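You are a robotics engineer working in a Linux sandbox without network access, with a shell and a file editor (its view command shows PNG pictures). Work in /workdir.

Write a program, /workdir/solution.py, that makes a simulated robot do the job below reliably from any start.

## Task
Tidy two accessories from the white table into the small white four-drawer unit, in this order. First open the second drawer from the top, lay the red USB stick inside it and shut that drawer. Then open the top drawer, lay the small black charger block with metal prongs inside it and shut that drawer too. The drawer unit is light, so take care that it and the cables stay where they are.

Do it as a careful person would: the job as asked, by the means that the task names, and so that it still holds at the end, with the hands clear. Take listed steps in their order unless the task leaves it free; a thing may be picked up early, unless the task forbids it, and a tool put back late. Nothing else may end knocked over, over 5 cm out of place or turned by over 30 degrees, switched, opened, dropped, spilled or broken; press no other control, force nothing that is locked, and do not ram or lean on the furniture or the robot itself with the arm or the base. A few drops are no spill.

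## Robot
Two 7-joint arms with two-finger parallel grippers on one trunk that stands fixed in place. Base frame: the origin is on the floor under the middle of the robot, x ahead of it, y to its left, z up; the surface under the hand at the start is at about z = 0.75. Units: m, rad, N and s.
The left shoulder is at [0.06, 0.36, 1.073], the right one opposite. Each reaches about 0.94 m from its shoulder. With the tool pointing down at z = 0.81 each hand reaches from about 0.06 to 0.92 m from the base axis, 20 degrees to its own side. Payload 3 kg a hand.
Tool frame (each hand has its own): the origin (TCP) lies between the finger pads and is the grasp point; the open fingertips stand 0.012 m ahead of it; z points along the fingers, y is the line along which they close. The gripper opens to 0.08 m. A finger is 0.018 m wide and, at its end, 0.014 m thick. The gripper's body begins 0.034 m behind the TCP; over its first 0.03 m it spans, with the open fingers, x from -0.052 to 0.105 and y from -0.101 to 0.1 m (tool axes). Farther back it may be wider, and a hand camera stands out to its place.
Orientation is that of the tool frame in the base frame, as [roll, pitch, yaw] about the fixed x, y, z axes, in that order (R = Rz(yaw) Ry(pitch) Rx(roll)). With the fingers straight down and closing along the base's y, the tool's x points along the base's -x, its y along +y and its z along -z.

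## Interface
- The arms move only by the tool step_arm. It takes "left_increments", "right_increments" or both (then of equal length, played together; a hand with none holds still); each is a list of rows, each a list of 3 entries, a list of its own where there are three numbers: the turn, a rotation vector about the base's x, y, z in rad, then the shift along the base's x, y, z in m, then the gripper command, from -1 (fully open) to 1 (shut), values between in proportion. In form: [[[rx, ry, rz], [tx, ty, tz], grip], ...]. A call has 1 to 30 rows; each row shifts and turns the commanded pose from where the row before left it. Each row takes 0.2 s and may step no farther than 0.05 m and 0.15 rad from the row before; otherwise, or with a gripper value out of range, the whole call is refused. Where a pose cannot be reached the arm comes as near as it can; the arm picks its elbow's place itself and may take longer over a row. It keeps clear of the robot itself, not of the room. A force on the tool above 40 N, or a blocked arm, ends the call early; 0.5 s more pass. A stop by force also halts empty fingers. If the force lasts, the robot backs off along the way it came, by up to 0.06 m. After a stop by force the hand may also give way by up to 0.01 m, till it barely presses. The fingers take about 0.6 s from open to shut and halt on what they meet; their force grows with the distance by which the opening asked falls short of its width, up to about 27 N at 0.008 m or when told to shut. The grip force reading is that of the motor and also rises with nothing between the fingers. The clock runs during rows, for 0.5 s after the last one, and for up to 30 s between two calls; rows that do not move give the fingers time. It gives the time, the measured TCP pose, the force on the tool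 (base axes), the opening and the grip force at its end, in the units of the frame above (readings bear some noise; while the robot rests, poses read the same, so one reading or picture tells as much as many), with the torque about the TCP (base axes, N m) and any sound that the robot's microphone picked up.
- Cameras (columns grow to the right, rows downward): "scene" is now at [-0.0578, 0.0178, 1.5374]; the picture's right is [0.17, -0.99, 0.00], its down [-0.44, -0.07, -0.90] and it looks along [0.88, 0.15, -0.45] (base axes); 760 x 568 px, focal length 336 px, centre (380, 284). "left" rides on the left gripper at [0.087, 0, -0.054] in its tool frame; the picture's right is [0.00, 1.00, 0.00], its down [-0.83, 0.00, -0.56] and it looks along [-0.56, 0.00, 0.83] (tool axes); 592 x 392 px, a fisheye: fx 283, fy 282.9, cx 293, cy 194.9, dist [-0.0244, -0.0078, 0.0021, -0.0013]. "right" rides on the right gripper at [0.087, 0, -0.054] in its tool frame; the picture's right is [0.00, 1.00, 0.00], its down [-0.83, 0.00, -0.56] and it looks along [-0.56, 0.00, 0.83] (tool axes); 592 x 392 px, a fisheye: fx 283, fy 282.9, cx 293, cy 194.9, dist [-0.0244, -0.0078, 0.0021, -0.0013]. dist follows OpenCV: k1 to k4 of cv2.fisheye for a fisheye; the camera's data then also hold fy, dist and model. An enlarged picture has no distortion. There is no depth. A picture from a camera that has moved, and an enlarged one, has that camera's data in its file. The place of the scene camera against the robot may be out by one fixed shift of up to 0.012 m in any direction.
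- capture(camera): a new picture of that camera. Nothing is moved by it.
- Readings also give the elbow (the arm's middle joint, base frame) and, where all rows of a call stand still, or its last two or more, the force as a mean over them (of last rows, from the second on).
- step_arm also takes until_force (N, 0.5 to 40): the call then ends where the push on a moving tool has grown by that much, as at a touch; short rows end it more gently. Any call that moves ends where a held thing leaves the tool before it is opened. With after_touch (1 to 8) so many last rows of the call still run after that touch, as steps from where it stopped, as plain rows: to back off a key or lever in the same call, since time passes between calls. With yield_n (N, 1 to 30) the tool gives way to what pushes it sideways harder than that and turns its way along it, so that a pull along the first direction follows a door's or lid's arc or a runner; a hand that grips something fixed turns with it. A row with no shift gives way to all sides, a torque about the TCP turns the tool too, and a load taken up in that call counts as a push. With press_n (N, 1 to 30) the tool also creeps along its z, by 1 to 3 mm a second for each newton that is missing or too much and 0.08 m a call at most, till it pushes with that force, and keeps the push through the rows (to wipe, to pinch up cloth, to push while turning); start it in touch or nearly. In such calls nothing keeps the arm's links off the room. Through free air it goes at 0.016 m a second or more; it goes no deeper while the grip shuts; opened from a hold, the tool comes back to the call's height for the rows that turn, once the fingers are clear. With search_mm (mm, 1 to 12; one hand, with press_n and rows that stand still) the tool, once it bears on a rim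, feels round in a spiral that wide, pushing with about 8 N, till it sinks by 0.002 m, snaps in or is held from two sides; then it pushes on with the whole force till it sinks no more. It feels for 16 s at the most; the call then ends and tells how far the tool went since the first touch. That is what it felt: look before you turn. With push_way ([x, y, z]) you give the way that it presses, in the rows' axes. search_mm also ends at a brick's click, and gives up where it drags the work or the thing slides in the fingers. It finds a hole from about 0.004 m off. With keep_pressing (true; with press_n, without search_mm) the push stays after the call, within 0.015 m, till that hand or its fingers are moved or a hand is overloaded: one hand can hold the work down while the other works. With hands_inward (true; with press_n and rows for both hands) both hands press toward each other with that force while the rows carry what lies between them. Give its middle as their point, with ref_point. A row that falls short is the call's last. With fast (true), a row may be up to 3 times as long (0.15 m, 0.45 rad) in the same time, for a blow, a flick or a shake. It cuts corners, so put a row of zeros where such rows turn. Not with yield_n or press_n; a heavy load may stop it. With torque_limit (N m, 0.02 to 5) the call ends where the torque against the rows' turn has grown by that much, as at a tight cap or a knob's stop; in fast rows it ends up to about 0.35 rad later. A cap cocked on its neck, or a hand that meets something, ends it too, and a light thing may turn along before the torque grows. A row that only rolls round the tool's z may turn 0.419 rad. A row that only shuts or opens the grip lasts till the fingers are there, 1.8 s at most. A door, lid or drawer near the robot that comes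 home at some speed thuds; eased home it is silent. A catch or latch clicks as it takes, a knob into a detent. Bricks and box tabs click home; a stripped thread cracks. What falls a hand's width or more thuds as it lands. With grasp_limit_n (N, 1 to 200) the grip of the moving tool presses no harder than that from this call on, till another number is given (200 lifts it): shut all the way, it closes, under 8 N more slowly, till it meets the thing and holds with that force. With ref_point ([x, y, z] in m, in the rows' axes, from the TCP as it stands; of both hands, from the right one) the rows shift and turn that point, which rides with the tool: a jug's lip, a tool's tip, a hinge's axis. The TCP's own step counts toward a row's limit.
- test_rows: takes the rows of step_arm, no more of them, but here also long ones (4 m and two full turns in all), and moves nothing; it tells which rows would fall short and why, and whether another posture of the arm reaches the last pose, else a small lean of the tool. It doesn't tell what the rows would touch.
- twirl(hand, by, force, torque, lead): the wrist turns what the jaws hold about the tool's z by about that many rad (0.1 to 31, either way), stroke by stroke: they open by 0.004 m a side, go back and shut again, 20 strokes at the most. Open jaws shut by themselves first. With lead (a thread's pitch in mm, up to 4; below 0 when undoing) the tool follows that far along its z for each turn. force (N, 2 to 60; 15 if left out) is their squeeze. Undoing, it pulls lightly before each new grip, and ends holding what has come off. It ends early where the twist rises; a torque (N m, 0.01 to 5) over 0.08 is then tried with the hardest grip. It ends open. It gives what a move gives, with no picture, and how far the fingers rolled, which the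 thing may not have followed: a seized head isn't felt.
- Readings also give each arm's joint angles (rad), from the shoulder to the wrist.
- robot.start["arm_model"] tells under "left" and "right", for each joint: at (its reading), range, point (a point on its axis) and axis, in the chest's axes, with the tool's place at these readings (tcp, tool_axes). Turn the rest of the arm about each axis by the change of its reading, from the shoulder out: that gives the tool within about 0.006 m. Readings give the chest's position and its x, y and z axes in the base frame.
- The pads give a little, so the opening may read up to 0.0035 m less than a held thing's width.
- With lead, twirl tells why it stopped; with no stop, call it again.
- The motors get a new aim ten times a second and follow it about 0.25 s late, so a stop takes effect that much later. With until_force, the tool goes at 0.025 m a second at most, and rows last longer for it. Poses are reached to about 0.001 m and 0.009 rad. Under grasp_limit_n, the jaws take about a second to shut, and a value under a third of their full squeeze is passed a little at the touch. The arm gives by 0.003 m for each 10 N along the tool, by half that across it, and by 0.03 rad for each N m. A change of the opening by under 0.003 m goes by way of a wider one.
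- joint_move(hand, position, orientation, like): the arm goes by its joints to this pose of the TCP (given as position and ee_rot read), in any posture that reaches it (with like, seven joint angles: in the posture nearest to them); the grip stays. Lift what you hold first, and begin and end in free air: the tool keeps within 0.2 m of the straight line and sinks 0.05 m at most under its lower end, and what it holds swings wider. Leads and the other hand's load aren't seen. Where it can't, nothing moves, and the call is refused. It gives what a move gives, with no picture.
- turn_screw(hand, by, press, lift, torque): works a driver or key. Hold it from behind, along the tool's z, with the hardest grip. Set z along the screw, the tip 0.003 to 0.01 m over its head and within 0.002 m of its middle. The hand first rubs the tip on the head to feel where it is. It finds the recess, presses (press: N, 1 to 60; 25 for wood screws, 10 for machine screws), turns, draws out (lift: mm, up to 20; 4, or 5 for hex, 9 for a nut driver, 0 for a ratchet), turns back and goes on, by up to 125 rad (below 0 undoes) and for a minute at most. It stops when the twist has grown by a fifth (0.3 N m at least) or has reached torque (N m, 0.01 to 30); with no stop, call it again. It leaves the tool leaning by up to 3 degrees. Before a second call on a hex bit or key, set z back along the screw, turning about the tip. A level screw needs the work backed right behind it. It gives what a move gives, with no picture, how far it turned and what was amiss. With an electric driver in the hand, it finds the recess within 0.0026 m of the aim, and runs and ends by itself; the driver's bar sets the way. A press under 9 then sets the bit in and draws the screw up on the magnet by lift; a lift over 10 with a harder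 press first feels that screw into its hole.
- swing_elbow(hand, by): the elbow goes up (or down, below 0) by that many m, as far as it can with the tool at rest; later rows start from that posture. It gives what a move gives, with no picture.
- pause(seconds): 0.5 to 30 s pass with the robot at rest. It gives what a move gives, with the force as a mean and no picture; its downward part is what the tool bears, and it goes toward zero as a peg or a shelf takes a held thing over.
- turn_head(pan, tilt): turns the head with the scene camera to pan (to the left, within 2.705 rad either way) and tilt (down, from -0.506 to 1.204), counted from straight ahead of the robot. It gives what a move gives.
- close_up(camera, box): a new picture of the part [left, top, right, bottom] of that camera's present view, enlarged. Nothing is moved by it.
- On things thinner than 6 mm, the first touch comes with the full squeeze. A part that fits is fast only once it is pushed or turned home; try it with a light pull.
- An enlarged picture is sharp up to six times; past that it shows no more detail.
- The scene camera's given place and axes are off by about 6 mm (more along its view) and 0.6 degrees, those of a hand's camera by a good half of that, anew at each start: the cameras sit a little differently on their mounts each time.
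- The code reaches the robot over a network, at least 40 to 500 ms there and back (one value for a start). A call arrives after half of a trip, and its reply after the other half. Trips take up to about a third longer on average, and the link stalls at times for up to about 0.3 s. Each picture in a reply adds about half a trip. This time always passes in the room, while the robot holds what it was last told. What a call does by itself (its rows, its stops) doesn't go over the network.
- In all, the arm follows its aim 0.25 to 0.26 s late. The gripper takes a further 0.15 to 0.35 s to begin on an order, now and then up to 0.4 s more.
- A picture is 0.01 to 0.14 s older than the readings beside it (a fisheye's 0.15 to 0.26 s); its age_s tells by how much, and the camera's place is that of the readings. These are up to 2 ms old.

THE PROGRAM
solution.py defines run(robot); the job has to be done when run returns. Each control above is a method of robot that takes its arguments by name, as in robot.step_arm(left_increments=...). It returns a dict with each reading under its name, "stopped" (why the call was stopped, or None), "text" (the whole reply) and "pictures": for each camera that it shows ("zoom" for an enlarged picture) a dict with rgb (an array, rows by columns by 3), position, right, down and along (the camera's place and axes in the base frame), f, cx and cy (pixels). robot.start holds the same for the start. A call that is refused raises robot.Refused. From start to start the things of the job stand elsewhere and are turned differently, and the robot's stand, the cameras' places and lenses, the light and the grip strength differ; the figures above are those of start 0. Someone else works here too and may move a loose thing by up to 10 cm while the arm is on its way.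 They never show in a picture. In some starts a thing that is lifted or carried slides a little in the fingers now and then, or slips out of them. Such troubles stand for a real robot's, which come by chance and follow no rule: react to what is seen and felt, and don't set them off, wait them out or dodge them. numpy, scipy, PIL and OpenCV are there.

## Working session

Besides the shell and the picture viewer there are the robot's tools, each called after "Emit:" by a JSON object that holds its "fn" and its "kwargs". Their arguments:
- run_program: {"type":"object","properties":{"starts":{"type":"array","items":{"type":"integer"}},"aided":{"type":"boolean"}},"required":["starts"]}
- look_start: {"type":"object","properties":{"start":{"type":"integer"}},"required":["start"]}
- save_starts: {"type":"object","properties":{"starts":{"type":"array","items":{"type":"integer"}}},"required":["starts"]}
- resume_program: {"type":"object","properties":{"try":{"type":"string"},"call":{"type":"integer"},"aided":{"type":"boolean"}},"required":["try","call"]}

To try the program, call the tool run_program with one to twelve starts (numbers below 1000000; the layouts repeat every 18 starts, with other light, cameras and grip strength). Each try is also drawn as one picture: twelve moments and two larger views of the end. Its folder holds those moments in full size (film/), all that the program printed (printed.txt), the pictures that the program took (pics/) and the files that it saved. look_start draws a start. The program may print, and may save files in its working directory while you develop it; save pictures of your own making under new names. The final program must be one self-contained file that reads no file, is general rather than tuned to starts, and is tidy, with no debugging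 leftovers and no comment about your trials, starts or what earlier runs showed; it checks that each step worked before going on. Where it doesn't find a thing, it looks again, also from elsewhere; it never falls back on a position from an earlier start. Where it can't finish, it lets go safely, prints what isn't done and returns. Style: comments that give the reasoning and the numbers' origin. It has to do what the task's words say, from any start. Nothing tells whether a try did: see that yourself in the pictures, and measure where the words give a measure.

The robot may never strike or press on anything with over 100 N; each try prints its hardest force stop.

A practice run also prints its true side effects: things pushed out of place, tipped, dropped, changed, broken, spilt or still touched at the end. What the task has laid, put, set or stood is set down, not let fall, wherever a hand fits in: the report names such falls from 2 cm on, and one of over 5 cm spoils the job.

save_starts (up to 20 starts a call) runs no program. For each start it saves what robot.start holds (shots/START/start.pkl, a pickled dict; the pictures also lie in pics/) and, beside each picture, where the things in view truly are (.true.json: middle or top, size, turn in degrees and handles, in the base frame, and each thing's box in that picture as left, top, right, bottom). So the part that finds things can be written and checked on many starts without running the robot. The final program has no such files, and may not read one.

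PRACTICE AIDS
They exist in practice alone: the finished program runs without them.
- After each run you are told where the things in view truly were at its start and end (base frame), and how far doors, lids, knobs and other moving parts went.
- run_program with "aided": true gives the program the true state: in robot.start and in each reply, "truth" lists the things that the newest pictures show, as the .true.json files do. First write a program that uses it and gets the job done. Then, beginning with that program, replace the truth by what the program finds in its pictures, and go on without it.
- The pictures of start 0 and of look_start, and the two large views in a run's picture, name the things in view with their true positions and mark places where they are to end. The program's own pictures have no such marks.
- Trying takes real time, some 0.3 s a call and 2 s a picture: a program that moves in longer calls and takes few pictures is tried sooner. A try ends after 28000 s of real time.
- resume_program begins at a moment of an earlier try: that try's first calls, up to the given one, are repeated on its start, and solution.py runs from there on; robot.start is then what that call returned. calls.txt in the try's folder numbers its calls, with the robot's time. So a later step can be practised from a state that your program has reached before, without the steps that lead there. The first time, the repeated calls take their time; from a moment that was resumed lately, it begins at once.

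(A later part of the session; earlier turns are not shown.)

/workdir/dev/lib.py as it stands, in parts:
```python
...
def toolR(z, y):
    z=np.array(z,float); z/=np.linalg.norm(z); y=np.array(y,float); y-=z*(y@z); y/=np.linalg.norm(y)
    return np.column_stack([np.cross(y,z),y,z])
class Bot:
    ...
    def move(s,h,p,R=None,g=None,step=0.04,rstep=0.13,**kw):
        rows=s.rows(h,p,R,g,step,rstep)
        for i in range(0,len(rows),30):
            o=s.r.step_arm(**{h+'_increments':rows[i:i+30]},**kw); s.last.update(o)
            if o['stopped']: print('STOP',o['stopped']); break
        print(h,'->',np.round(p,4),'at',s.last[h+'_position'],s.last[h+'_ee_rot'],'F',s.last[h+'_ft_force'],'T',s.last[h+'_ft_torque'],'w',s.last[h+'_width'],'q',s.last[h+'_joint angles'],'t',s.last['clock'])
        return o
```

```bash
cd /workdir; ls -R runs/002_start0; cat runs/002_start0/calls.txt; cat runs/002_start0/pics/*true* | python3 -c "
import sys,re,json
t=sys.stdin.read()
for m in re.findall(r'\{\"name\": \"[^\"]*drawer[^\"]*\"[^}]*\}',t)[-12:]: print(m)"
```

```text
runs/002_start0:
calls.txt
film
film.png
pics
printed.txt
solution.py

runs/002_start0/film:
00_0s.png
01_0s.png
02_0s.png
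03_6s.png
04_6s.png
05_6s.png
06_6s.png
07_6s.png
08_6s.png
09_9s.png
10_9s.png
11_9s.png

runs/002_start0/pics:
000_left.json
000_left.png
000_right.json
000_right.png
000_scene.json
000_scene.png
002_zoom.json
002_zoom.png
003_zoom.json
003_zoom.png
006_right.json
006_right.png
009_right.json
009_right.png
010_zoom.json
010_zoom.png
1 1.4 s turn_head
2 1.6 s close_up
3 2.0 s close_up
4 5.5 s step_arm
5 5.7 s capture
6 6.1 s test_rows
7 7.7 s step_arm
8 8.0 s capture
9 8.3 s close_upcat: 'runs/002_start0/pics/*true*': No such file or directory
```

View /workdir/runs/002_start0/film.png

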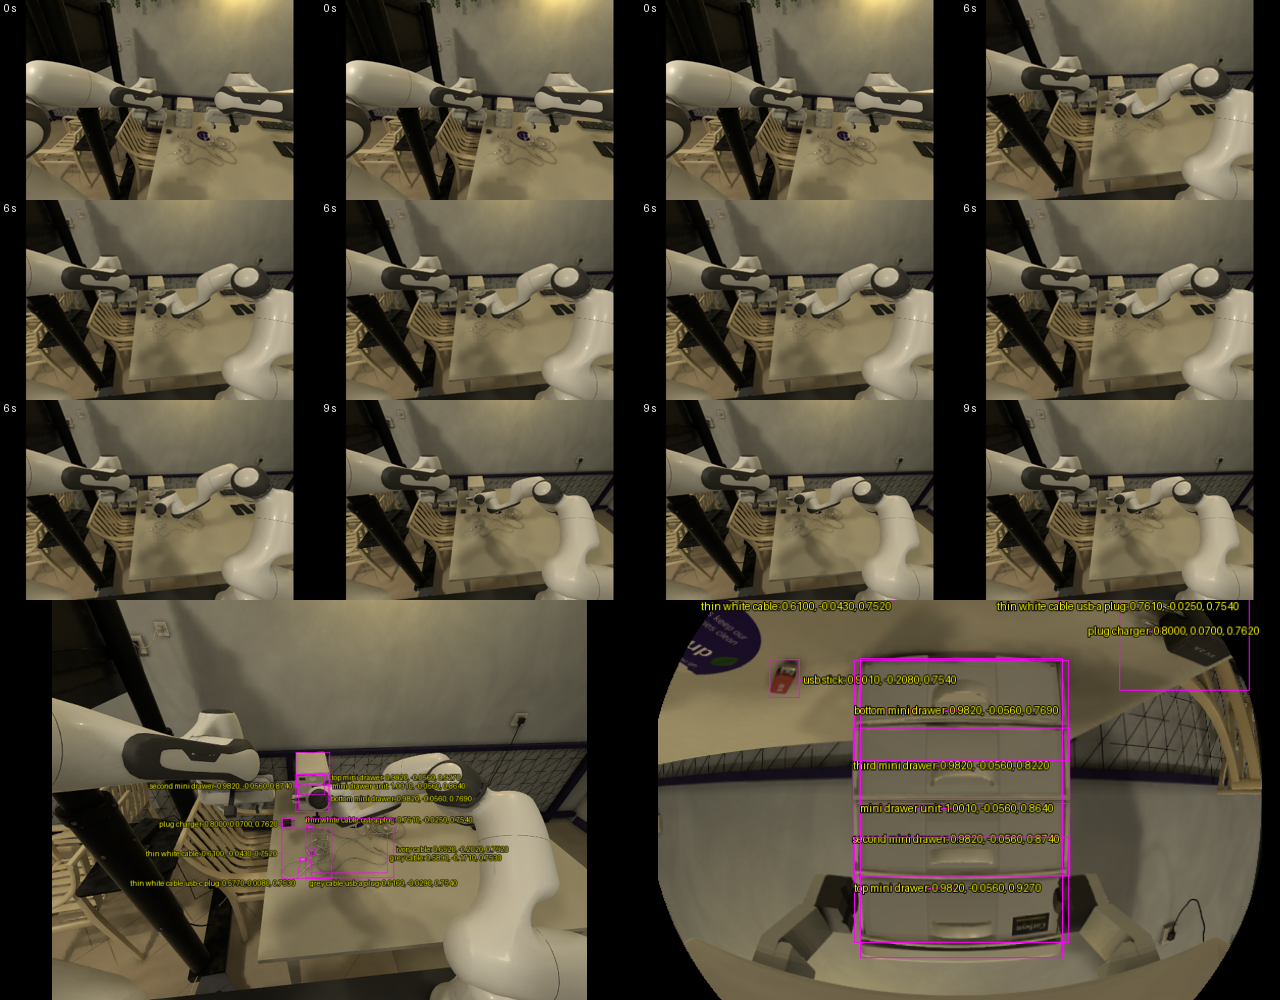

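View /workdir/runs/002_start0/pics/002_zoom.png

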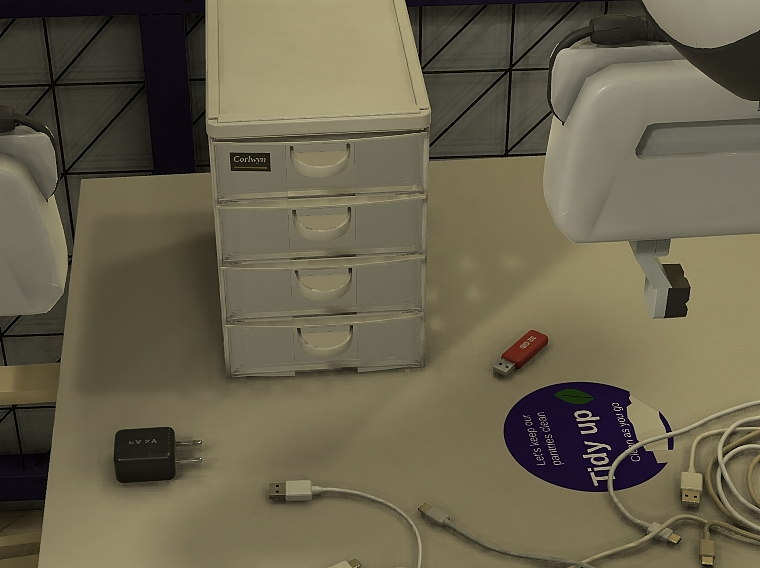

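View /workdir/runs/002_start0/pics/010_zoom.png

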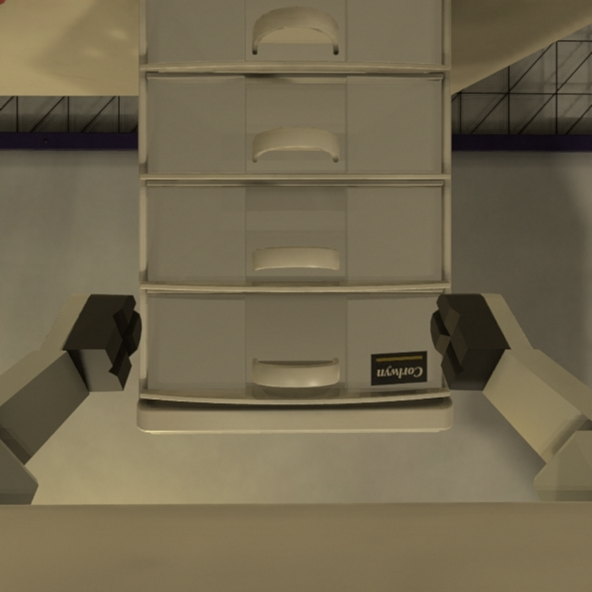

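View /workdir/runs/002_start0/pics/003_zoom.png

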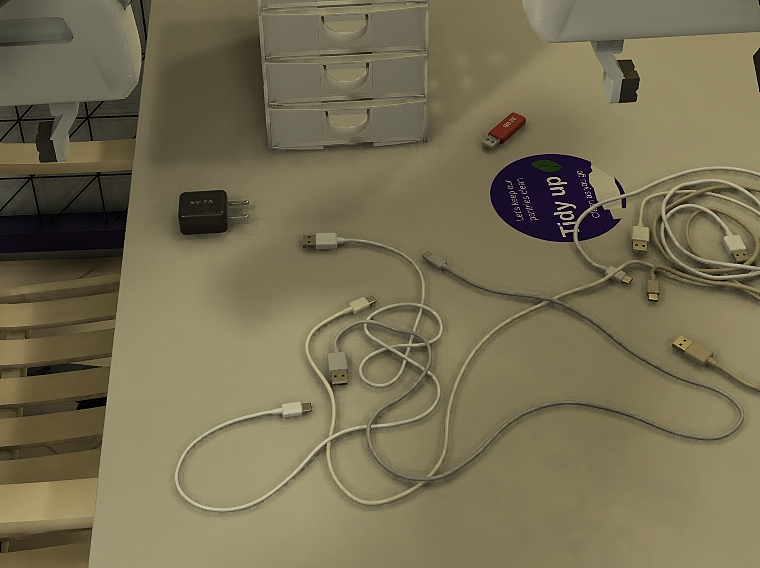

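```bash
cd /workdir; cat runs/002_start0/pics/0{02,10}_zoom.json
```

```text
{"position": [-0.062, -0.0083, 1.5208], "right": [-0.0808, -0.9967, 0.0], "down": [-0.5783, 0.0469, -0.8145], "along": [0.8118, -0.0658, -0.5802], "f": 1591.2, "cx": 365.8, "cy": 302.9, "age_s": 0.021}{"position": [0.7059, -0.06, 0.8569], "right": [0.0025, 1.0, 0.0005], "down": [0.0014, -0.0005, 1.0], "along": [1.0, -0.0025, -0.0014], "f": 392.5, "cx": 287.8, "cy": 179.6, "age_s": 0.183}
```

```bash
cd /workdir; cat dev/lib.py > solution.py; cat >> solution.py <<'EOF'
def aim(pitch,head,up=True):
    z=[np.cos(pitch)*np.cos(head),np.cos(pitch)*np.sin(head),-np.sin(pitch)]
    y=np.array([-np.sin(head),np.cos(head),0])
    return toolR(z,-y if up else y)
def run(robot):
    b=Bot(robot)
    for t in robot.start['truth']: 
        if 'drawer' in t['name']: print(t)
    robot.turn_head(pan=-0.08,tilt=0.62)
    # hand geometry views
    b.move('left',[0.5,0.25,1.15],None)
    b.move('right',[0.45,-0.15,1.1],aim(np.pi/2,np.pi/2*0.98,False))
    o=robot.capture(camera='scene')
    o=b.move('right',[0.55,-0.15,1.1],aim(np.pi/2,0,True)); print(o['text'])
    o=robot.capture(camera='scene')
    # top view of handles
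    b.move('right',[0.80,-0.056,1.0],aim(np.radians(56),0))
    o=robot.capture(camera='right')
    o=robot.close_up(camera='right',box=[196,100,396,300])
    for t in o['truth']: 
        if 'drawer' in t['name']: print(t)
    b.move('right',[0.84,-0.056,0.94],aim(np.radians(20),0))
    o=robot.capture(camera='right')
    o=robot.close_up(camera='right',box=[146,50,446,350])
    b.move('right',[0.75,-0.056,0.92],aim(np.radians(0),0))
    o=robot.capture(camera='right')
    o=robot.close_up(camera='right',box=[146,50,446,350])
    R=toolR([1,0,0],[0,0,1]); 
    o=b.move('right',[0.75,-0.056,0.92],R); print(o['text'])
    o=robot.capture(camera='right')
    o=robot.capture(camera='scene')
    o=b.move('right',[0.85,-0.056,0.918],R); print(o['text'])
    o=robot.capture(camera='right')
    o=robot.close_up(camera='right',box=[146,50,446,350])
    o=robot.capture(camera='scene')
EOF
```

```text
(no output)
```

Emit:
{"fn": "run_program", "kwargs": {"starts": [0], "aided": true}}

```text
start 0: the program ran to its end; ended at 24 s after 22 calls; force stops 1, the hardest at 40 N; side effects: cable is still touched; cable is still touched; picture: runs/003_start0/film.png
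truly, at the start (base frame, m): second mini drawer middle [0.982, -0.056, 0.874], slid to 0.0 (shut 0.0, open 0.15); usb stick middle [0.901, -0.208, 0.754], turned 137.0 degrees; top mini drawer middle [0.982, -0.056, 0.927], slid to 0.0 (shut 0.0, open 0.15); plug charger middle [0.8, 0.07, 0.762], turned -90.0 degrees; thin white cable usb-c plug middle [0.577, 0.008, 0.753], turned 4.0 degrees; grey cable middle [0.589, -0.171, 0.753]; grey cable usb-a plug middle [0.616, -0.029, 0.754], turned -88.0 degrees; beige cable usb-a plug middle [0.603, -0.312, 0.754], turned 132.0 degrees; thin white cable middle [0.61, -0.043, 0.752]; ivory cable middle [0.652, -0.202, 0.752]; beige cable usb-c plug middle [0.677, -0.297, 0.753], turned -104.0 degrees; ivory cable usb-c plug middle [0.681, -0.051, 0.753], turned 27.0 degrees; thick white cable usb-c plug middle [0.697, -0.27, 0.753], turned -42.0 degrees
truly, at the end (base frame, m): second mini drawer middle [0.982, -0.056, 0.874], slid to 0.0 (shut 0.0, open 0.15); usb stick middle [0.901, -0.208, 0.754], turned 137.0 degrees; top mini drawer middle [0.982, -0.056, 0.927], slid to 0.0 (shut 0.0, open 0.15); plug charger middle [0.8, 0.07, 0.762], turned -90.0 degrees; thin white cable usb-a plug middle [0.761, -0.025, 0.754], turned 177.0 degrees; grey cable usb-c plug middle [0.727, -0.121, 0.753], turned 131.0 degrees; ivory cable usb-c plug middle [0.683, -0.05, 0.753], turned 27.0 degrees; third mini drawer middle [0.982, -0.056, 0.822], slid to 0.0 (shut 0.0, open 0.15); mini drawer unit middle [1.001, -0.056, 0.864], turned -90.0 degrees; thin white cable middle [0.619, -0.042, 0.753]; grey cable usb-a plug middle [0.617, -0.029, 0.754], turned -84.0 degrees; bottom mini drawer middle [0.982, -0.056, 0.769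], slid to 0.0 (shut 0.0, open 0.15); ivory cable middle [0.652, -0.202, 0.752]; grey cable middle [0.598, -0.167, 0.753]; thin white cable usb-c plug middle [0.577, 0.008, 0.753], turned 4.0 degrees; thick white cable usb-c plug middle [0.697, -0.27, 0.753], turned -42.0 degrees
truly, parts that move: second mini drawer slides from 0 (shut) to 150 (open) mm: 0 at the start, 0 to 0 on the way, 0 at the end; top mini drawer slides from 0 (shut) to 150 (open) mm: 0 at the start, 0 to 0 on the way, 0 at the end; third mini drawer slides from 0 (shut) to 150 (open) mm: 0 at the start, 0 to 0 on the way, 0 at the end; bottom mini drawer slides from 0 (shut) to 150 (open) mm: 0 at the start, 0 to 0 on the way, 0 at the end
_rot: [-3.141, 0.0, 3.142]
left_ft_force: [0.2, -0.7, -0.5]
left_ft_torque: [0.02, 0.03, 0.02]
left_width: 0.0799
left_gripper_force: 0.0
left_joint angles: [0.22, -0.33, 0.021, 2.22, 0.007, 1.251, 0.237]
left_elbow: [0.0365, 0.3624, 1.3982]
right_position: [0.7505, -0.0564, 0.9203]
right_ee_rot: [1.567, -0.579, 1.576]
right_ft_force: [-0.7, 0.2, 0.5]
right_ft_torque: [-0.02, -0.02, 0.01]
right_width: 0.0799
right_gripper_force: 0.1
right_joint angles: [1.435, 1.73, -1.227, 1.749, 0.876, -0.485, -3.269]
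right_elbow: [0.1787, -0.0663, 0.9941]
right joints allow a turn about the tool's z of: [5.585, -0.349]
the right forearm leant on something, up to 22 N
chest position: [-0.0001, -0.0001, 1.073]
chest axes: [[1.0, 0.0, 0.0002], [0.0, 1.0, -0.0001], [-0.0002, 0.0001, 1.0]]
head pan, tilt: [-0.08, 0.621]
stops so far: 1
stopped in row 10 (right hand): the arm was blocked; the commanded pose is now the measured one
STOP stopped in row 3 (right hand): the force on the tool passed its limit at 40 N (the readings are from after the stop); the commanded pose is now the measured one
right -> [ 0.85  -0.056  0.918] at [0.7776, -0.0582, 0.9228] [1.559, -0.429, 1.576] F [0.6, -0.2, -0.1] T [0.0, 0.02, 0.04] w 0.0799 q [1.342, 1.738, -1.234, 1.613, 0.956, -0.466, -3.529] t 22.9
clock: 22.9
left_position: [0.5008, 0.2507, 1.1493]
left_ee_rot: [-3.141, 0.0, 3.142]
left_ft_force: [0.2, 0.0, -0.2]
left_ft_torque: [0.01, 0.0, 0.03]
left_width: 0.0799
left_gripper_force: 0.0
left_joint angles: [0.22, -0.33, 0.021, 2.22, 0.007, 1.251, 0.237]
left_elbow: [0.0365, 0.3624, 1.3982]
right_position: [0.7776, -0.0582, 0.9228]
right_ee_rot: [1.559, -0.429, 1.576]
right_ft_force: [0.6, -0.2, -0.1]
right_ft_torque: [0.0, 0.02, 0.04]
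right_width: 0.0799
right_gripper_force: 0.1
right_joint angles: [1.342, 1.738, -1.234, 1.613, 0.956, -0.466, -3.529]
right_elbow: [0.2051, -0.0783, 0.9899]
right hand out of reach, approached as far as the arm can: row 3 (row 3: joint 2, 7 at its end (1 is at the shoulder); short by 0.019 m and 0.105 rad)
right joints allow a turn about the tool's z of: [5.76, -0.175]
the right forearm leant on something, up to 31 N
chest position: [-0.0, -0.0001, 1.073]
chest axes: [[1.0, 0.0, 0.0001], [0.0, 1.0, -0.0001], [-0.0001, 0.0001, 1.0]]
head pan, tilt: [-0.08, 0.621]
stops so far: 2, the hardest at 40 N
stopped in row 3 (right hand): the force on the tool passed its limit at 40 N (the readings are from after the stop); the commanded pose is now the measured one
```

```bash
cd /workdir; grep -E "^right ->|^left ->|STOP|name" runs/003_start0/printed.txt | cut -c1-330; ls runs/003_start0/pics | grep png
```

```text
{'name': 'second mini drawer', 'centre': [0.982, -0.056, 0.874], 'handles': [[0.88, -0.056, 0.892]], 'moves': 'slides', 'axis': [-1.0, 0.01, 0.0], 'now': 0.0, 'shut_open': [0.0, 0.15]}
{'name': 'top mini drawer', 'centre': [0.982, -0.056, 0.927], 'handles': [[0.88, -0.056, 0.944]], 'moves': 'slides', 'axis': [-1.0, 0.01, 0.0], 'now': 0.0, 'shut_open': [0.0, 0.15]}
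left -> [0.5  0.25 1.15] at [0.5008, 0.2512, 1.1498] [-3.14, 0.0, 3.142] F [-0.6, -0.4, 0.8] T [0.0, 0.0, -0.02] w 0.0799 q [0.22, -0.332, 0.019, 2.22, 0.009, 1.251, 0.236] t 2.7
right -> [ 0.45 -0.15  1.1 ] at [0.4494, -0.1502, 1.1002] [3.141, 0.0, -1.599] F [0.1, -0.7, -0.4] T [0.03, 0.01, -0.04] w 0.0799 q [0.469, -0.34, 0.023, 2.358, 0.007, 1.124, -1.054] t 5.9
right -> [ 0.55 -0.15  1.1 ] at [0.549, -0.1498, 1.1017] [3.142, 0.002, -0.002] F [0.5, 0.1, -0.3] T [-0.01, 0.01, -0.02] w 0.0799 q [0.564, -0.068, -0.154, 2.066, -0.01, 1.143, -2.728] t 9.6
right -> [ 0.8   -0.056  1.   ] at [0.8024, -0.056, 0.9992] [3.14, -0.59, 0.002] F [-0.2, -1.1, 0.6] T [0.04, 0.03, 0.03] w 0.0799 q [0.593, 0.66, -0.236, 1.51, -0.225, 0.457, -2.522] t 12.4
{'name': 'second mini drawer', 'centre': [0.982, -0.056, 0.874], 'handles': [[0.88, -0.056, 0.892]], 'moves': 'slides', 'axis': [-1.0, 0.01, 0.0], 'now': 0.0, 'shut_open': [0.0, 0.15]}
{'name': 'top mini drawer', 'centre': [0.982, -0.056, 0.927], 'handles': [[0.88, -0.056, 0.944]], 'moves': 'slides', 'axis': [-1.0, 0.01, 0.0], 'now': 0.0, 'shut_open': [0.0, 0.15]}
{'name': 'mini drawer unit', 'centre': [1.001, -0.056, 0.864], 'size': [0.156, 0.224, 0.229], 'yaw': -90.0, 'tilt': 0, 'foot_top_z': [0.75, 0.979]}
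{'name': 'third mini drawer', 'centre': [0.982, -0.056, 0.822], 'handles': [[0.88, -0.056, 0.839]], 'moves': 'slides', 'axis': [-1.0, 0.01, 0.0], 'now': 0.0, 'shut_open': [0.0, 0.15]}
{'name': 'bottom mini drawer', 'centre': [0.982, -0.056, 0.769], 'handles': [[0.88, -0.056, 0.787]], 'moves': 'slides', 'axis': [-1.0, 0.01, 0.0], 'now': 0.0, 'shut_open': [0.0, 0.15]}
right -> [ 0.84  -0.056  0.94 ] at [0.8378, -0.0564, 0.9397] [-3.131, -1.222, -0.016] F [0.1, -0.1, 0.0] T [0.0, 0.03, -0.01] w 0.0799 q [1.115, 1.319, -1.147, 1.527, -0.169, -0.278, -1.799] t 15.0
right -> [ 0.75  -0.056  0.92 ] at [0.7491, -0.0554, 0.9213] [1.089, -1.566, 2.054] F [0.5, 0.0, 0.1] T [0.04, 0.01, 0.0] w 0.0799 q [1.431, 1.71, -1.21, 1.744, 0.899, -0.492, -2.327] t 17.4
STOP stopped in row 10 (right hand): the arm was blocked; the commanded pose is now the measured one
right -> [ 0.75  -0.056  0.92 ] at [0.7505, -0.0564, 0.9203] [1.567, -0.579, 1.576] F [-0.7, 0.2, 0.5] T [-0.02, -0.02, 0.01] w 0.0799 q [1.435, 1.73, -1.227, 1.749, 0.876, -0.485, -3.269] t 20.8
STOP stopped in row 3 (right hand): the force on the tool passed its limit at 40 N (the readings are from after the stop); the commanded pose is now the measured one
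right -> [ 0.85  -0.056  0.918] at [0.7776, -0.0582, 0.9228] [1.559, -0.429, 1.576] F [0.6, -0.2, -0.1] T [0.0, 0.02, 0.04] w 0.0799 q [1.342, 1.738, -1.234, 1.613, 0.956, -0.466, -3.529] t 22.9
000_left.png
000_right.png
000_scene.png
005_scene.png
007_scene.png
009_right.png
010_zoom.png
013_right.png
014_zoom.png
016_right.png
017_zoom.png
020_right.png
021_scene.png
023_right.png
024_zoom.png
025_scene.png
```

View /workdir/runs/003_start0/film.png

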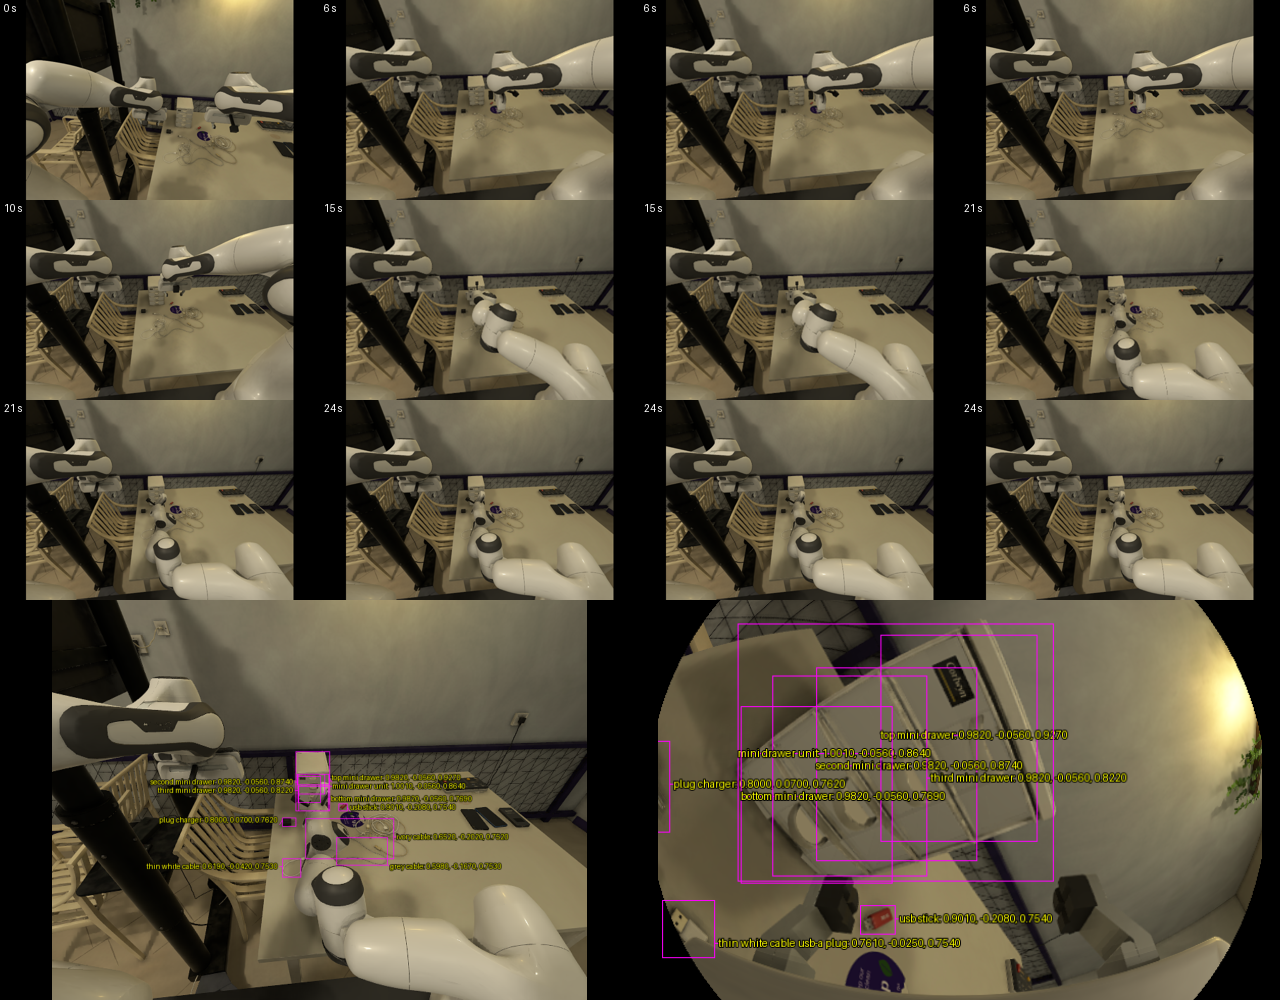

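```bash
cd /workdir/runs/003_start0/pics; python3 -c "
from PIL import Image
im=Image.new('RGB',(592*2,592*2))
for j,n in enumerate(['010_zoom','014_zoom','017_zoom','024_zoom']):
    im.paste(Image.open(n+'.png'),((j%2)*592,(j//2)*592))
im.save('/tmp/a.png')
"; for n in 010 014 017 024; do cat ${n}_zoom.json; echo; done
```

```text
{"position": [0.8439, -0.0549, 1.0904], "right": [0.0013, -1.0, 0.0008], "down": [-1.0, -0.0013, 0.0054], "along": [-0.0054, -0.0008, -1.0], "f": 756.4, "cx": 285.9, "cy": 279.2, "age_s": 0.187}
{"position": [0.8163, -0.0566, 1.0394], "right": [-0.0026, -1.0, -0.0037], "down": [-0.8092, 0.0044, -0.5875], "along": [0.5876, 0.0014, -0.8092], "f": 434.0, "cx": 288.2, "cy": 282.9, "age_s": 0.19}
{"position": [0.6946, -0.0552, 1.0075], "right": [0.0011, -1.0, 0.0055], "down": [-0.5596, -0.0052, -0.8287], "along": [0.8287, -0.0021, -0.5596], "f": 434.0, "cx": 288.2, "cy": 282.9, "age_s": 0.2}
{"position": [0.7231, 0.02, 0.9583], "right": [-0.0079, -0.4164, 0.9092], "down": [-0.5584, -0.7524, -0.3494], "along": [0.8295, -0.5105, -0.2265], "f": 434.0, "cx": 288.2, "cy": 282.9, "age_s": 0.206}
```

View /tmp/a.png

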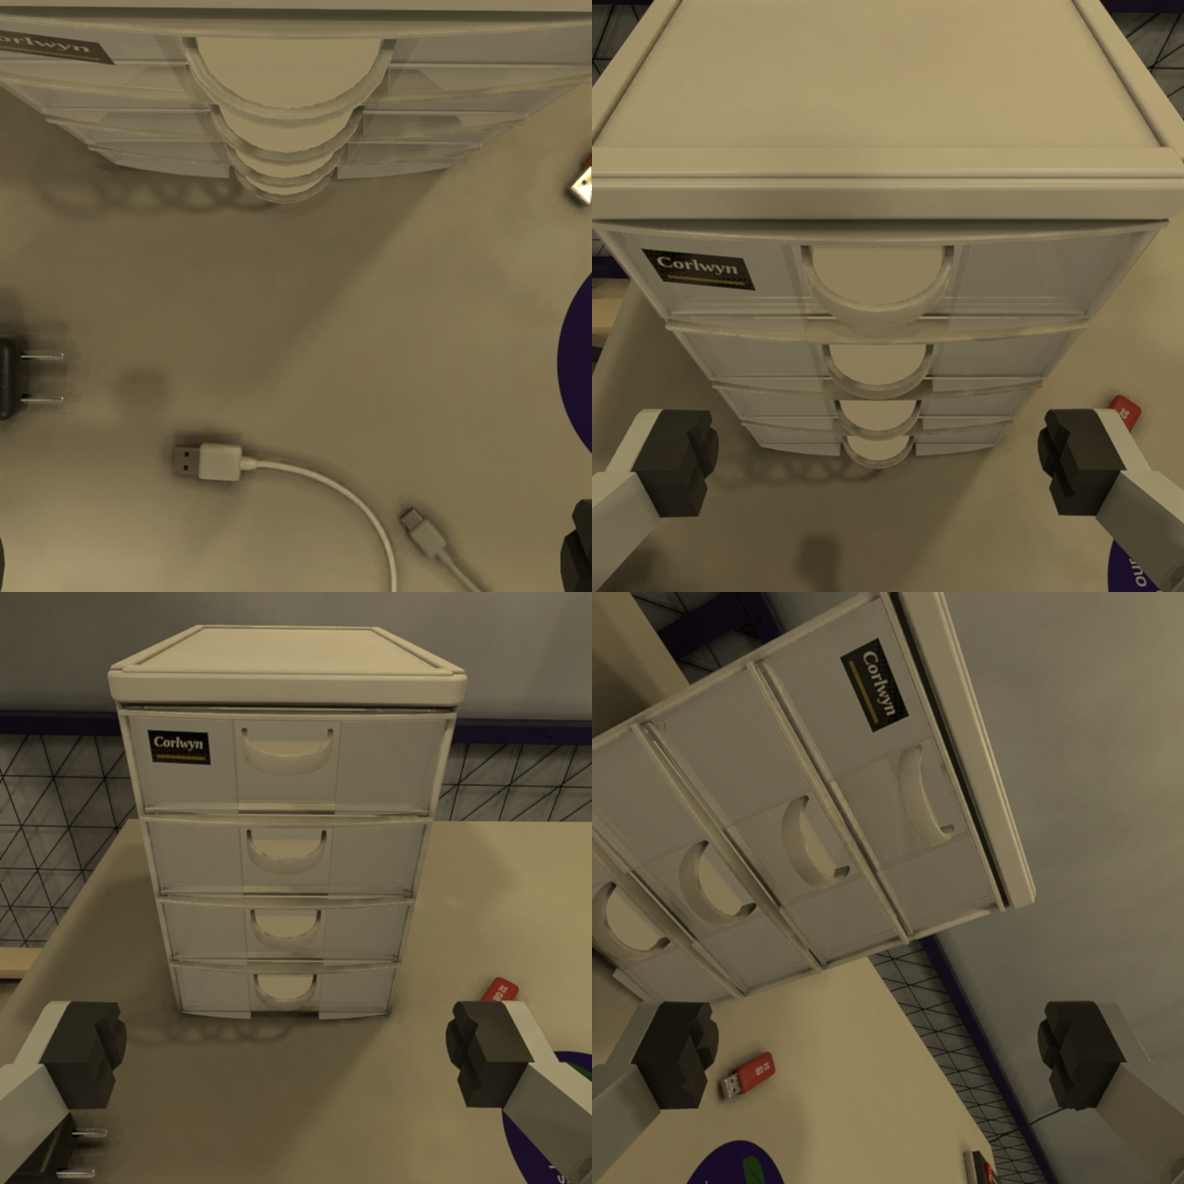

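```bash
cd /workdir; cat > dev/lib.py <<'EOF'
import numpy as np, cv2, pickle, math
from scipy.spatial.transform import Rotation as Rot
np.set_printoptions(precision=4,suppress=True,linewidth=200)
def Rof(rpy): return Rot.from_euler('xyz', rpy).as_matrix()
def toolR(z, y):
    z=np.array(z,float); z/=np.linalg.norm(z); y=np.array(y,float); y-=z*(y@z); y/=np.linalg.norm(y)
    return np.column_stack([np.cross(y,z),y,z])
def aim(pitch,head,over=False):
    pitch=np.radians(pitch); head=np.radians(head)
    z=[np.cos(pitch)*np.cos(head),np.cos(pitch)*np.sin(head),-np.sin(pitch)]
    y=np.array([-np.sin(head),np.cos(head),0])
    return toolR(z,-y if over else y)
def fk(m,q,chest=(0,0,1.073)):
    R=np.eye(3); t=np.zeros(3); P=[];A=[]
    for p,a,d in zip(m['point'],m['axis'],np.array(q)-m['at']):
        p=np.array(p); a=np.array(a)/np.linalg.norm(a)
        P.append(R@p+t+chest); A.append(R@a)
        r=Rot.from_rotvec(a*d).as_matrix()
        t=t+R@(p-r@p); R=R@r
    return R@np.array(m['tcp'])+t+chest, R@np.array(m['tool_axes']).T, np.array(P), np.array(A)
class Bot:
    def __init__(s, robot):
        s.r=robot; s.last=dict(robot.start); s.grip={'left':-1,'right':-1}
        s.cmd={h:s.pose(h) for h in ('left','right')}
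    def pose(s,h): return np.array(s.last[h+'_position']), Rof(s.last[h+'_ee_rot'])
    def rows(s,h,p,R,g=None,step=0.04,rstep=0.13):
        p0,R0=s.cmd[h]
        if g is not None: s.grip[h]=g
        d=np.array(p)-p0; rv=Rot.from_matrix(R@R0.T).as_rotvec()
        n=max(1,math.ceil(np.linalg.norm(d)/step),math.ceil(np.linalg.norm(rv)/rstep))
        return [[(rv/n).tolist(),(d/n).tolist(),s.grip[h]] for _ in range(n)]
    def move(s,h,p=None,R=None,g=None,step=0.04,rstep=0.13,still=0,**kw):
        if R is None: R=s.cmd[h][1]
        if p is None: p=s.cmd[h][0]
        rows=s.rows(h,p,R,g,step,rstep)
        rows+=[[[0,0,0],[0,0,0],s.grip[h]]]*still
        s.cmd[h]=(np.array(p,float),R)
        for i in range(0,len(rows),30):
            o=s.r.step_arm(**{h+'_increments':rows[i:i+30]},**kw); s.last.update(o)
            if o['stopped']:
                print('STOP',o['stopped']); s.cmd[h]=s.pose(h); break
        s.show(h,p,R,o)
        return o
    def show(s,h,p,R,o):
        pm,Rm=s.pose(h)
        print(h[0],np.array(p),'err',np.round((pm-p)*1000,1),round(np.degrees(Rot.from_matrix(Rm@R.T).magnitude()),1),'F',s.last[h+'_ft_force'],'T',s.last[h+'_ft_torque'],'w',s.last[h+'_width'],s.last[h+'_gripper_force'],'q',np.round(s.last[h+'_joint angles'],2),'el',s.last[h+'_elbow'][2],'t',s.last['clock'])
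        for l in o['text'].split('\n'):
            if not l.startswith(('left_','right_','clock','chest','head pan','left joints allow','right joints allow','stops so far')): print('     >>',l)
    def shot(s,cam,box=None):
        o=s.r.capture(camera=cam) if box is None else s.r.close_up(camera=cam,box=box)
        for t in o.get('truth',[]):
            if t['name'] in('mini drawer unit','second mini drawer','top mini drawer','usb stick','plug charger'): print('      ',t['name'],t['centre'],t.get('yaw'),t.get('tilt'),t.get('now'))
        return o
EOF
cat dev/lib.py > solution.py; cat >> solution.py <<'EOF'
def run(robot):
    b=Bot(robot)
    robot.turn_head(pan=-0.08,tilt=0.62)
    b.move('left',[0.72,0.26,1.05],aim(70,-10))
    b.move('left',[0.80,0.17,0.96],aim(50,-70))
    R=aim(40,0)
    b.move('right',[0.80,-0.056,0.98],aim(60,0))
    b.move('right',[0.83,-0.056,0.90],R,g=-0.5,still=2)
    b.shot('right',[146,50,446,350])
    b.move('right',[0.868,-0.056,0.895],R,step=0.01,still=3)
    b.shot('right',[196,150,396,350])
    b.shot('left')
    for x in np.arange(0.870,0.884,0.002):
        b.move('right',[x,-0.056,0.895],R,still=4)
    b.shot('left')
    b.shot('right',[196,150,396,350])
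    b.move('right',g=1,still=4)
    b.shot('right',[196,150,396,350])
    x0=b.cmd['right'][0][0]
    for d in [0.002,0.004,0.006,0.01,0.02,0.05,0.08,0.11,0.14]:
        b.move('right',[x0-d,-0.056+0.007*d,0.895],R,step=0.01,still=3)
    b.shot('left')
    b.shot('right')
    b.move('right',g=-0.5,still=4)
    b.move('right',[0.69,-0.056,0.93])
    b.move('right',[0.6,-0.25,1.1],aim(80,0))
    b.shot('scene',[290,220,416,340])
    b.move('left',[0.83,0.04,1.05],aim(70,-60))
    b.shot('left')
    b.shot('left',[146,50,446,350])
EOF
```

```text
(no output)
```

Emit:
{"fn": "run_program", "kwargs": {"starts": [0], "aided": true}}

```text
start 0: the program ran to its end; ended at 59 s after 39 calls; force stops 0; side effects: none; picture: runs/004_start0/film.png
truly, at the start (base frame, m): second mini drawer middle [0.982, -0.056, 0.874], slid to 0.0 (shut 0.0, open 0.15); usb stick middle [0.901, -0.208, 0.754], turned 137.0 degrees; top mini drawer middle [0.982, -0.056, 0.927], slid to 0.0 (shut 0.0, open 0.15); plug charger middle [0.8, 0.07, 0.762], turned -90.0 degrees; thin white cable usb-c plug middle [0.577, 0.008, 0.753], turned 4.0 degrees; grey cable middle [0.589, -0.171, 0.753]; grey cable usb-a plug middle [0.616, -0.029, 0.754], turned -88.0 degrees; beige cable usb-a plug middle [0.603, -0.312, 0.754], turned 132.0 degrees; thin white cable middle [0.61, -0.043, 0.752]; ivory cable middle [0.652, -0.202, 0.752]; beige cable usb-c plug middle [0.677, -0.297, 0.753], turned -104.0 degrees; ivory cable usb-c plug middle [0.681, -0.051, 0.753], turned 27.0 degrees; thick white cable usb-c plug middle [0.697, -0.27, 0.753], turned -42.0 degrees
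truly, at the end (base frame, m): second mini drawer middle [1.008, -0.055, 0.874], slid to -0.0 (shut 0.0, open 0.15); usb stick middle [0.901, -0.208, 0.754], turned 137.0 degrees; top mini drawer middle [1.008, -0.055, 0.927], slid to 0.0005 (shut 0.0, open 0.15); plug charger middle [0.8, 0.07, 0.762], turned -90.0 degrees; drawer top [1.004, -0.055, 0.917], turned -89.0 degrees; mini drawer unit middle [1.027, -0.055, 0.864], turned -89.0 degrees; third mini drawer middle [1.007, -0.055, 0.822], slid to 0.001 (shut 0.0, open 0.15); thin white cable usb-a plug middle [0.761, -0.025, 0.754], turned 177.0 degrees; ivory cable usb-c plug middle [0.681, -0.051, 0.753], turned 27.0 degrees; bottom mini drawer middle [1.008, -0.055, 0.769], slid to 0.0005 (shut 0.0, open 0.15); beige cable usb-a plug middle [0.603, -0.312, 0.754], turned 132.0 degrees; ivory cable middle [0.652, -0.202, 0.752]; grey cable usb-c plug middle [0.727, -0.121, 0.753], turned 131.0 degrees; grey cable middle [0.589, -0.171, 0.753]; beige cable usb-c plug middle [0.677, -0.297, 0.753], turned -104.0 degrees; thick white cable usb-c plug middle [0.697, -0.27, 0.753], turned -42.0 degrees
truly, parts that move: second mini drawer slides from 0 (shut) to 150 (open) mm: 0 at the start, 0 to 0 on the way, -0 at the end; top mini drawer slides from 0 (shut) to 150 (open) mm: 0 at the start, 0 to 0.5 on the way, 0.5 at the end; third mini drawer slides from 0 (shut) to 150 (open) mm: 0 at the start, 0 to 1 on the way, 1 at the end; bottom mini drawer slides from 0 (shut) to 150 (open) mm: 0 at the start, 0 to 0.5 on the way, 0.5 at the end
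0.804  -0.0554  0.895 ] err [ 1.7  0.3 -0.9] 0.2 F [1.5, 0.7, 0.1] T [0.0, -0.02, 0.01] w 0.0001 20.6 q [ 0.77  0.91 -0.56  1.53 -0.83 -0.    1.42] el 1.2114 t 43.9
r [ 0.774  -0.0552  0.895 ] err [ 1.   0.  -0.3] 0.2 F [-0.6, 0.4, -0.1] T [-0.02, 0.01, -0.02] w 0.0001 21.2 q [ 0.92  0.89 -0.7   1.66 -0.85 -0.07  1.52] el 1.2249 t 46.0
r [ 0.744 -0.055  0.895] err [0.7 0.4 0.2] 0.2 F [-0.1, 0.0, 0.3] T [0.01, -0.01, -0.01] w 0.0001 21.6 q [ 1.06  0.88 -0.84  1.78 -0.86 -0.13  1.59] el 1.2322 t 48.2
       second mini drawer [1.008, -0.055, 0.874] None None -0.0
       usb stick [0.901, -0.208, 0.754] 137.0 0 None
       top mini drawer [1.008, -0.055, 0.927] None None 0.0005
       plug charger [0.8, 0.07, 0.762] -90.0 0 None
       second mini drawer [1.008, -0.055, 0.874] None None -0.0
       usb stick [0.901, -0.208, 0.754] 137.0 0 None
       top mini drawer [1.008, -0.055, 0.927] None None 0.0005
       plug charger [0.8, 0.07, 0.762] -90.0 0 None
r [ 0.744 -0.055  0.895] err [0.7 0.4 0.2] 0.2 F [-0.1, -0.6, -0.9] T [0.01, 0.01, 0.02] w 0.0598 0.0 q [ 1.06  0.88 -0.84  1.78 -0.86 -0.13  1.59] el 1.2322 t 51.5
r [ 0.69  -0.056  0.93 ] err [ 1.5 -0.2 -2.5] 0.2 F [1.4, -0.8, -0.5] T [0.0, 0.04, 0.07] w 0.0598 0.0 q [ 1.29  0.79 -1.02  1.99 -0.87 -0.18  1.62] el 1.2635 t 52.6
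r [ 0.6  -0.25  1.1 ] err [ 3.5 -0.5 -1.8] 0.3 F [-0.1, -0.7, -0.8] T [0.01, 0.04, 0.02] w 0.0598 0.0 q [ 0.54 -0.09 -0.32  2.15 -0.09  0.91  0.26] el 1.3939 t 55.6
       second mini drawer [1.008, -0.055, 0.874] None None -0.0
       usb stick [0.901, -0.208, 0.754] 137.0 0 None
       top mini drawer [1.008, -0.055, 0.927] None None 0.0005
       plug charger [0.8, 0.07, 0.762] -90.0 0 None
       mini drawer unit [1.027, -0.055, 0.864] -89.0 0 None
l [0.83 0.04 1.05] err [ 0.6  0.5 -0.5] 0.0 F [0.2, -0.3, 0.1] T [0.02, 0.01, 0.02] w 0.0799 0.0 q [ 0.26  0.93  0.2   0.8   0.06  1.15 -0.71] el 1.1993 t 57.9
       second mini drawer [1.008, -0.055, 0.874] None None -0.0
       usb stick [0.901, -0.208, 0.754] 137.0 0 None
       top mini drawer [1.008, -0.055, 0.927] None None 0.0005
       plug charger [0.8, 0.07, 0.762] -90.0 0 None
       mini drawer unit [1.027, -0.055, 0.864] -89.0 0 None
       second mini drawer [1.008, -0.055, 0.874] None None -0.0
       usb stick [0.901, -0.208, 0.754] 137.0 0 None
       top mini drawer [1.008, -0.055, 0.927] None None 0.0005
       plug charger [0.8, 0.07, 0.762] -90.0 0 None
       mini drawer unit [1.027, -0.055, 0.864] -89.0 0 None
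```

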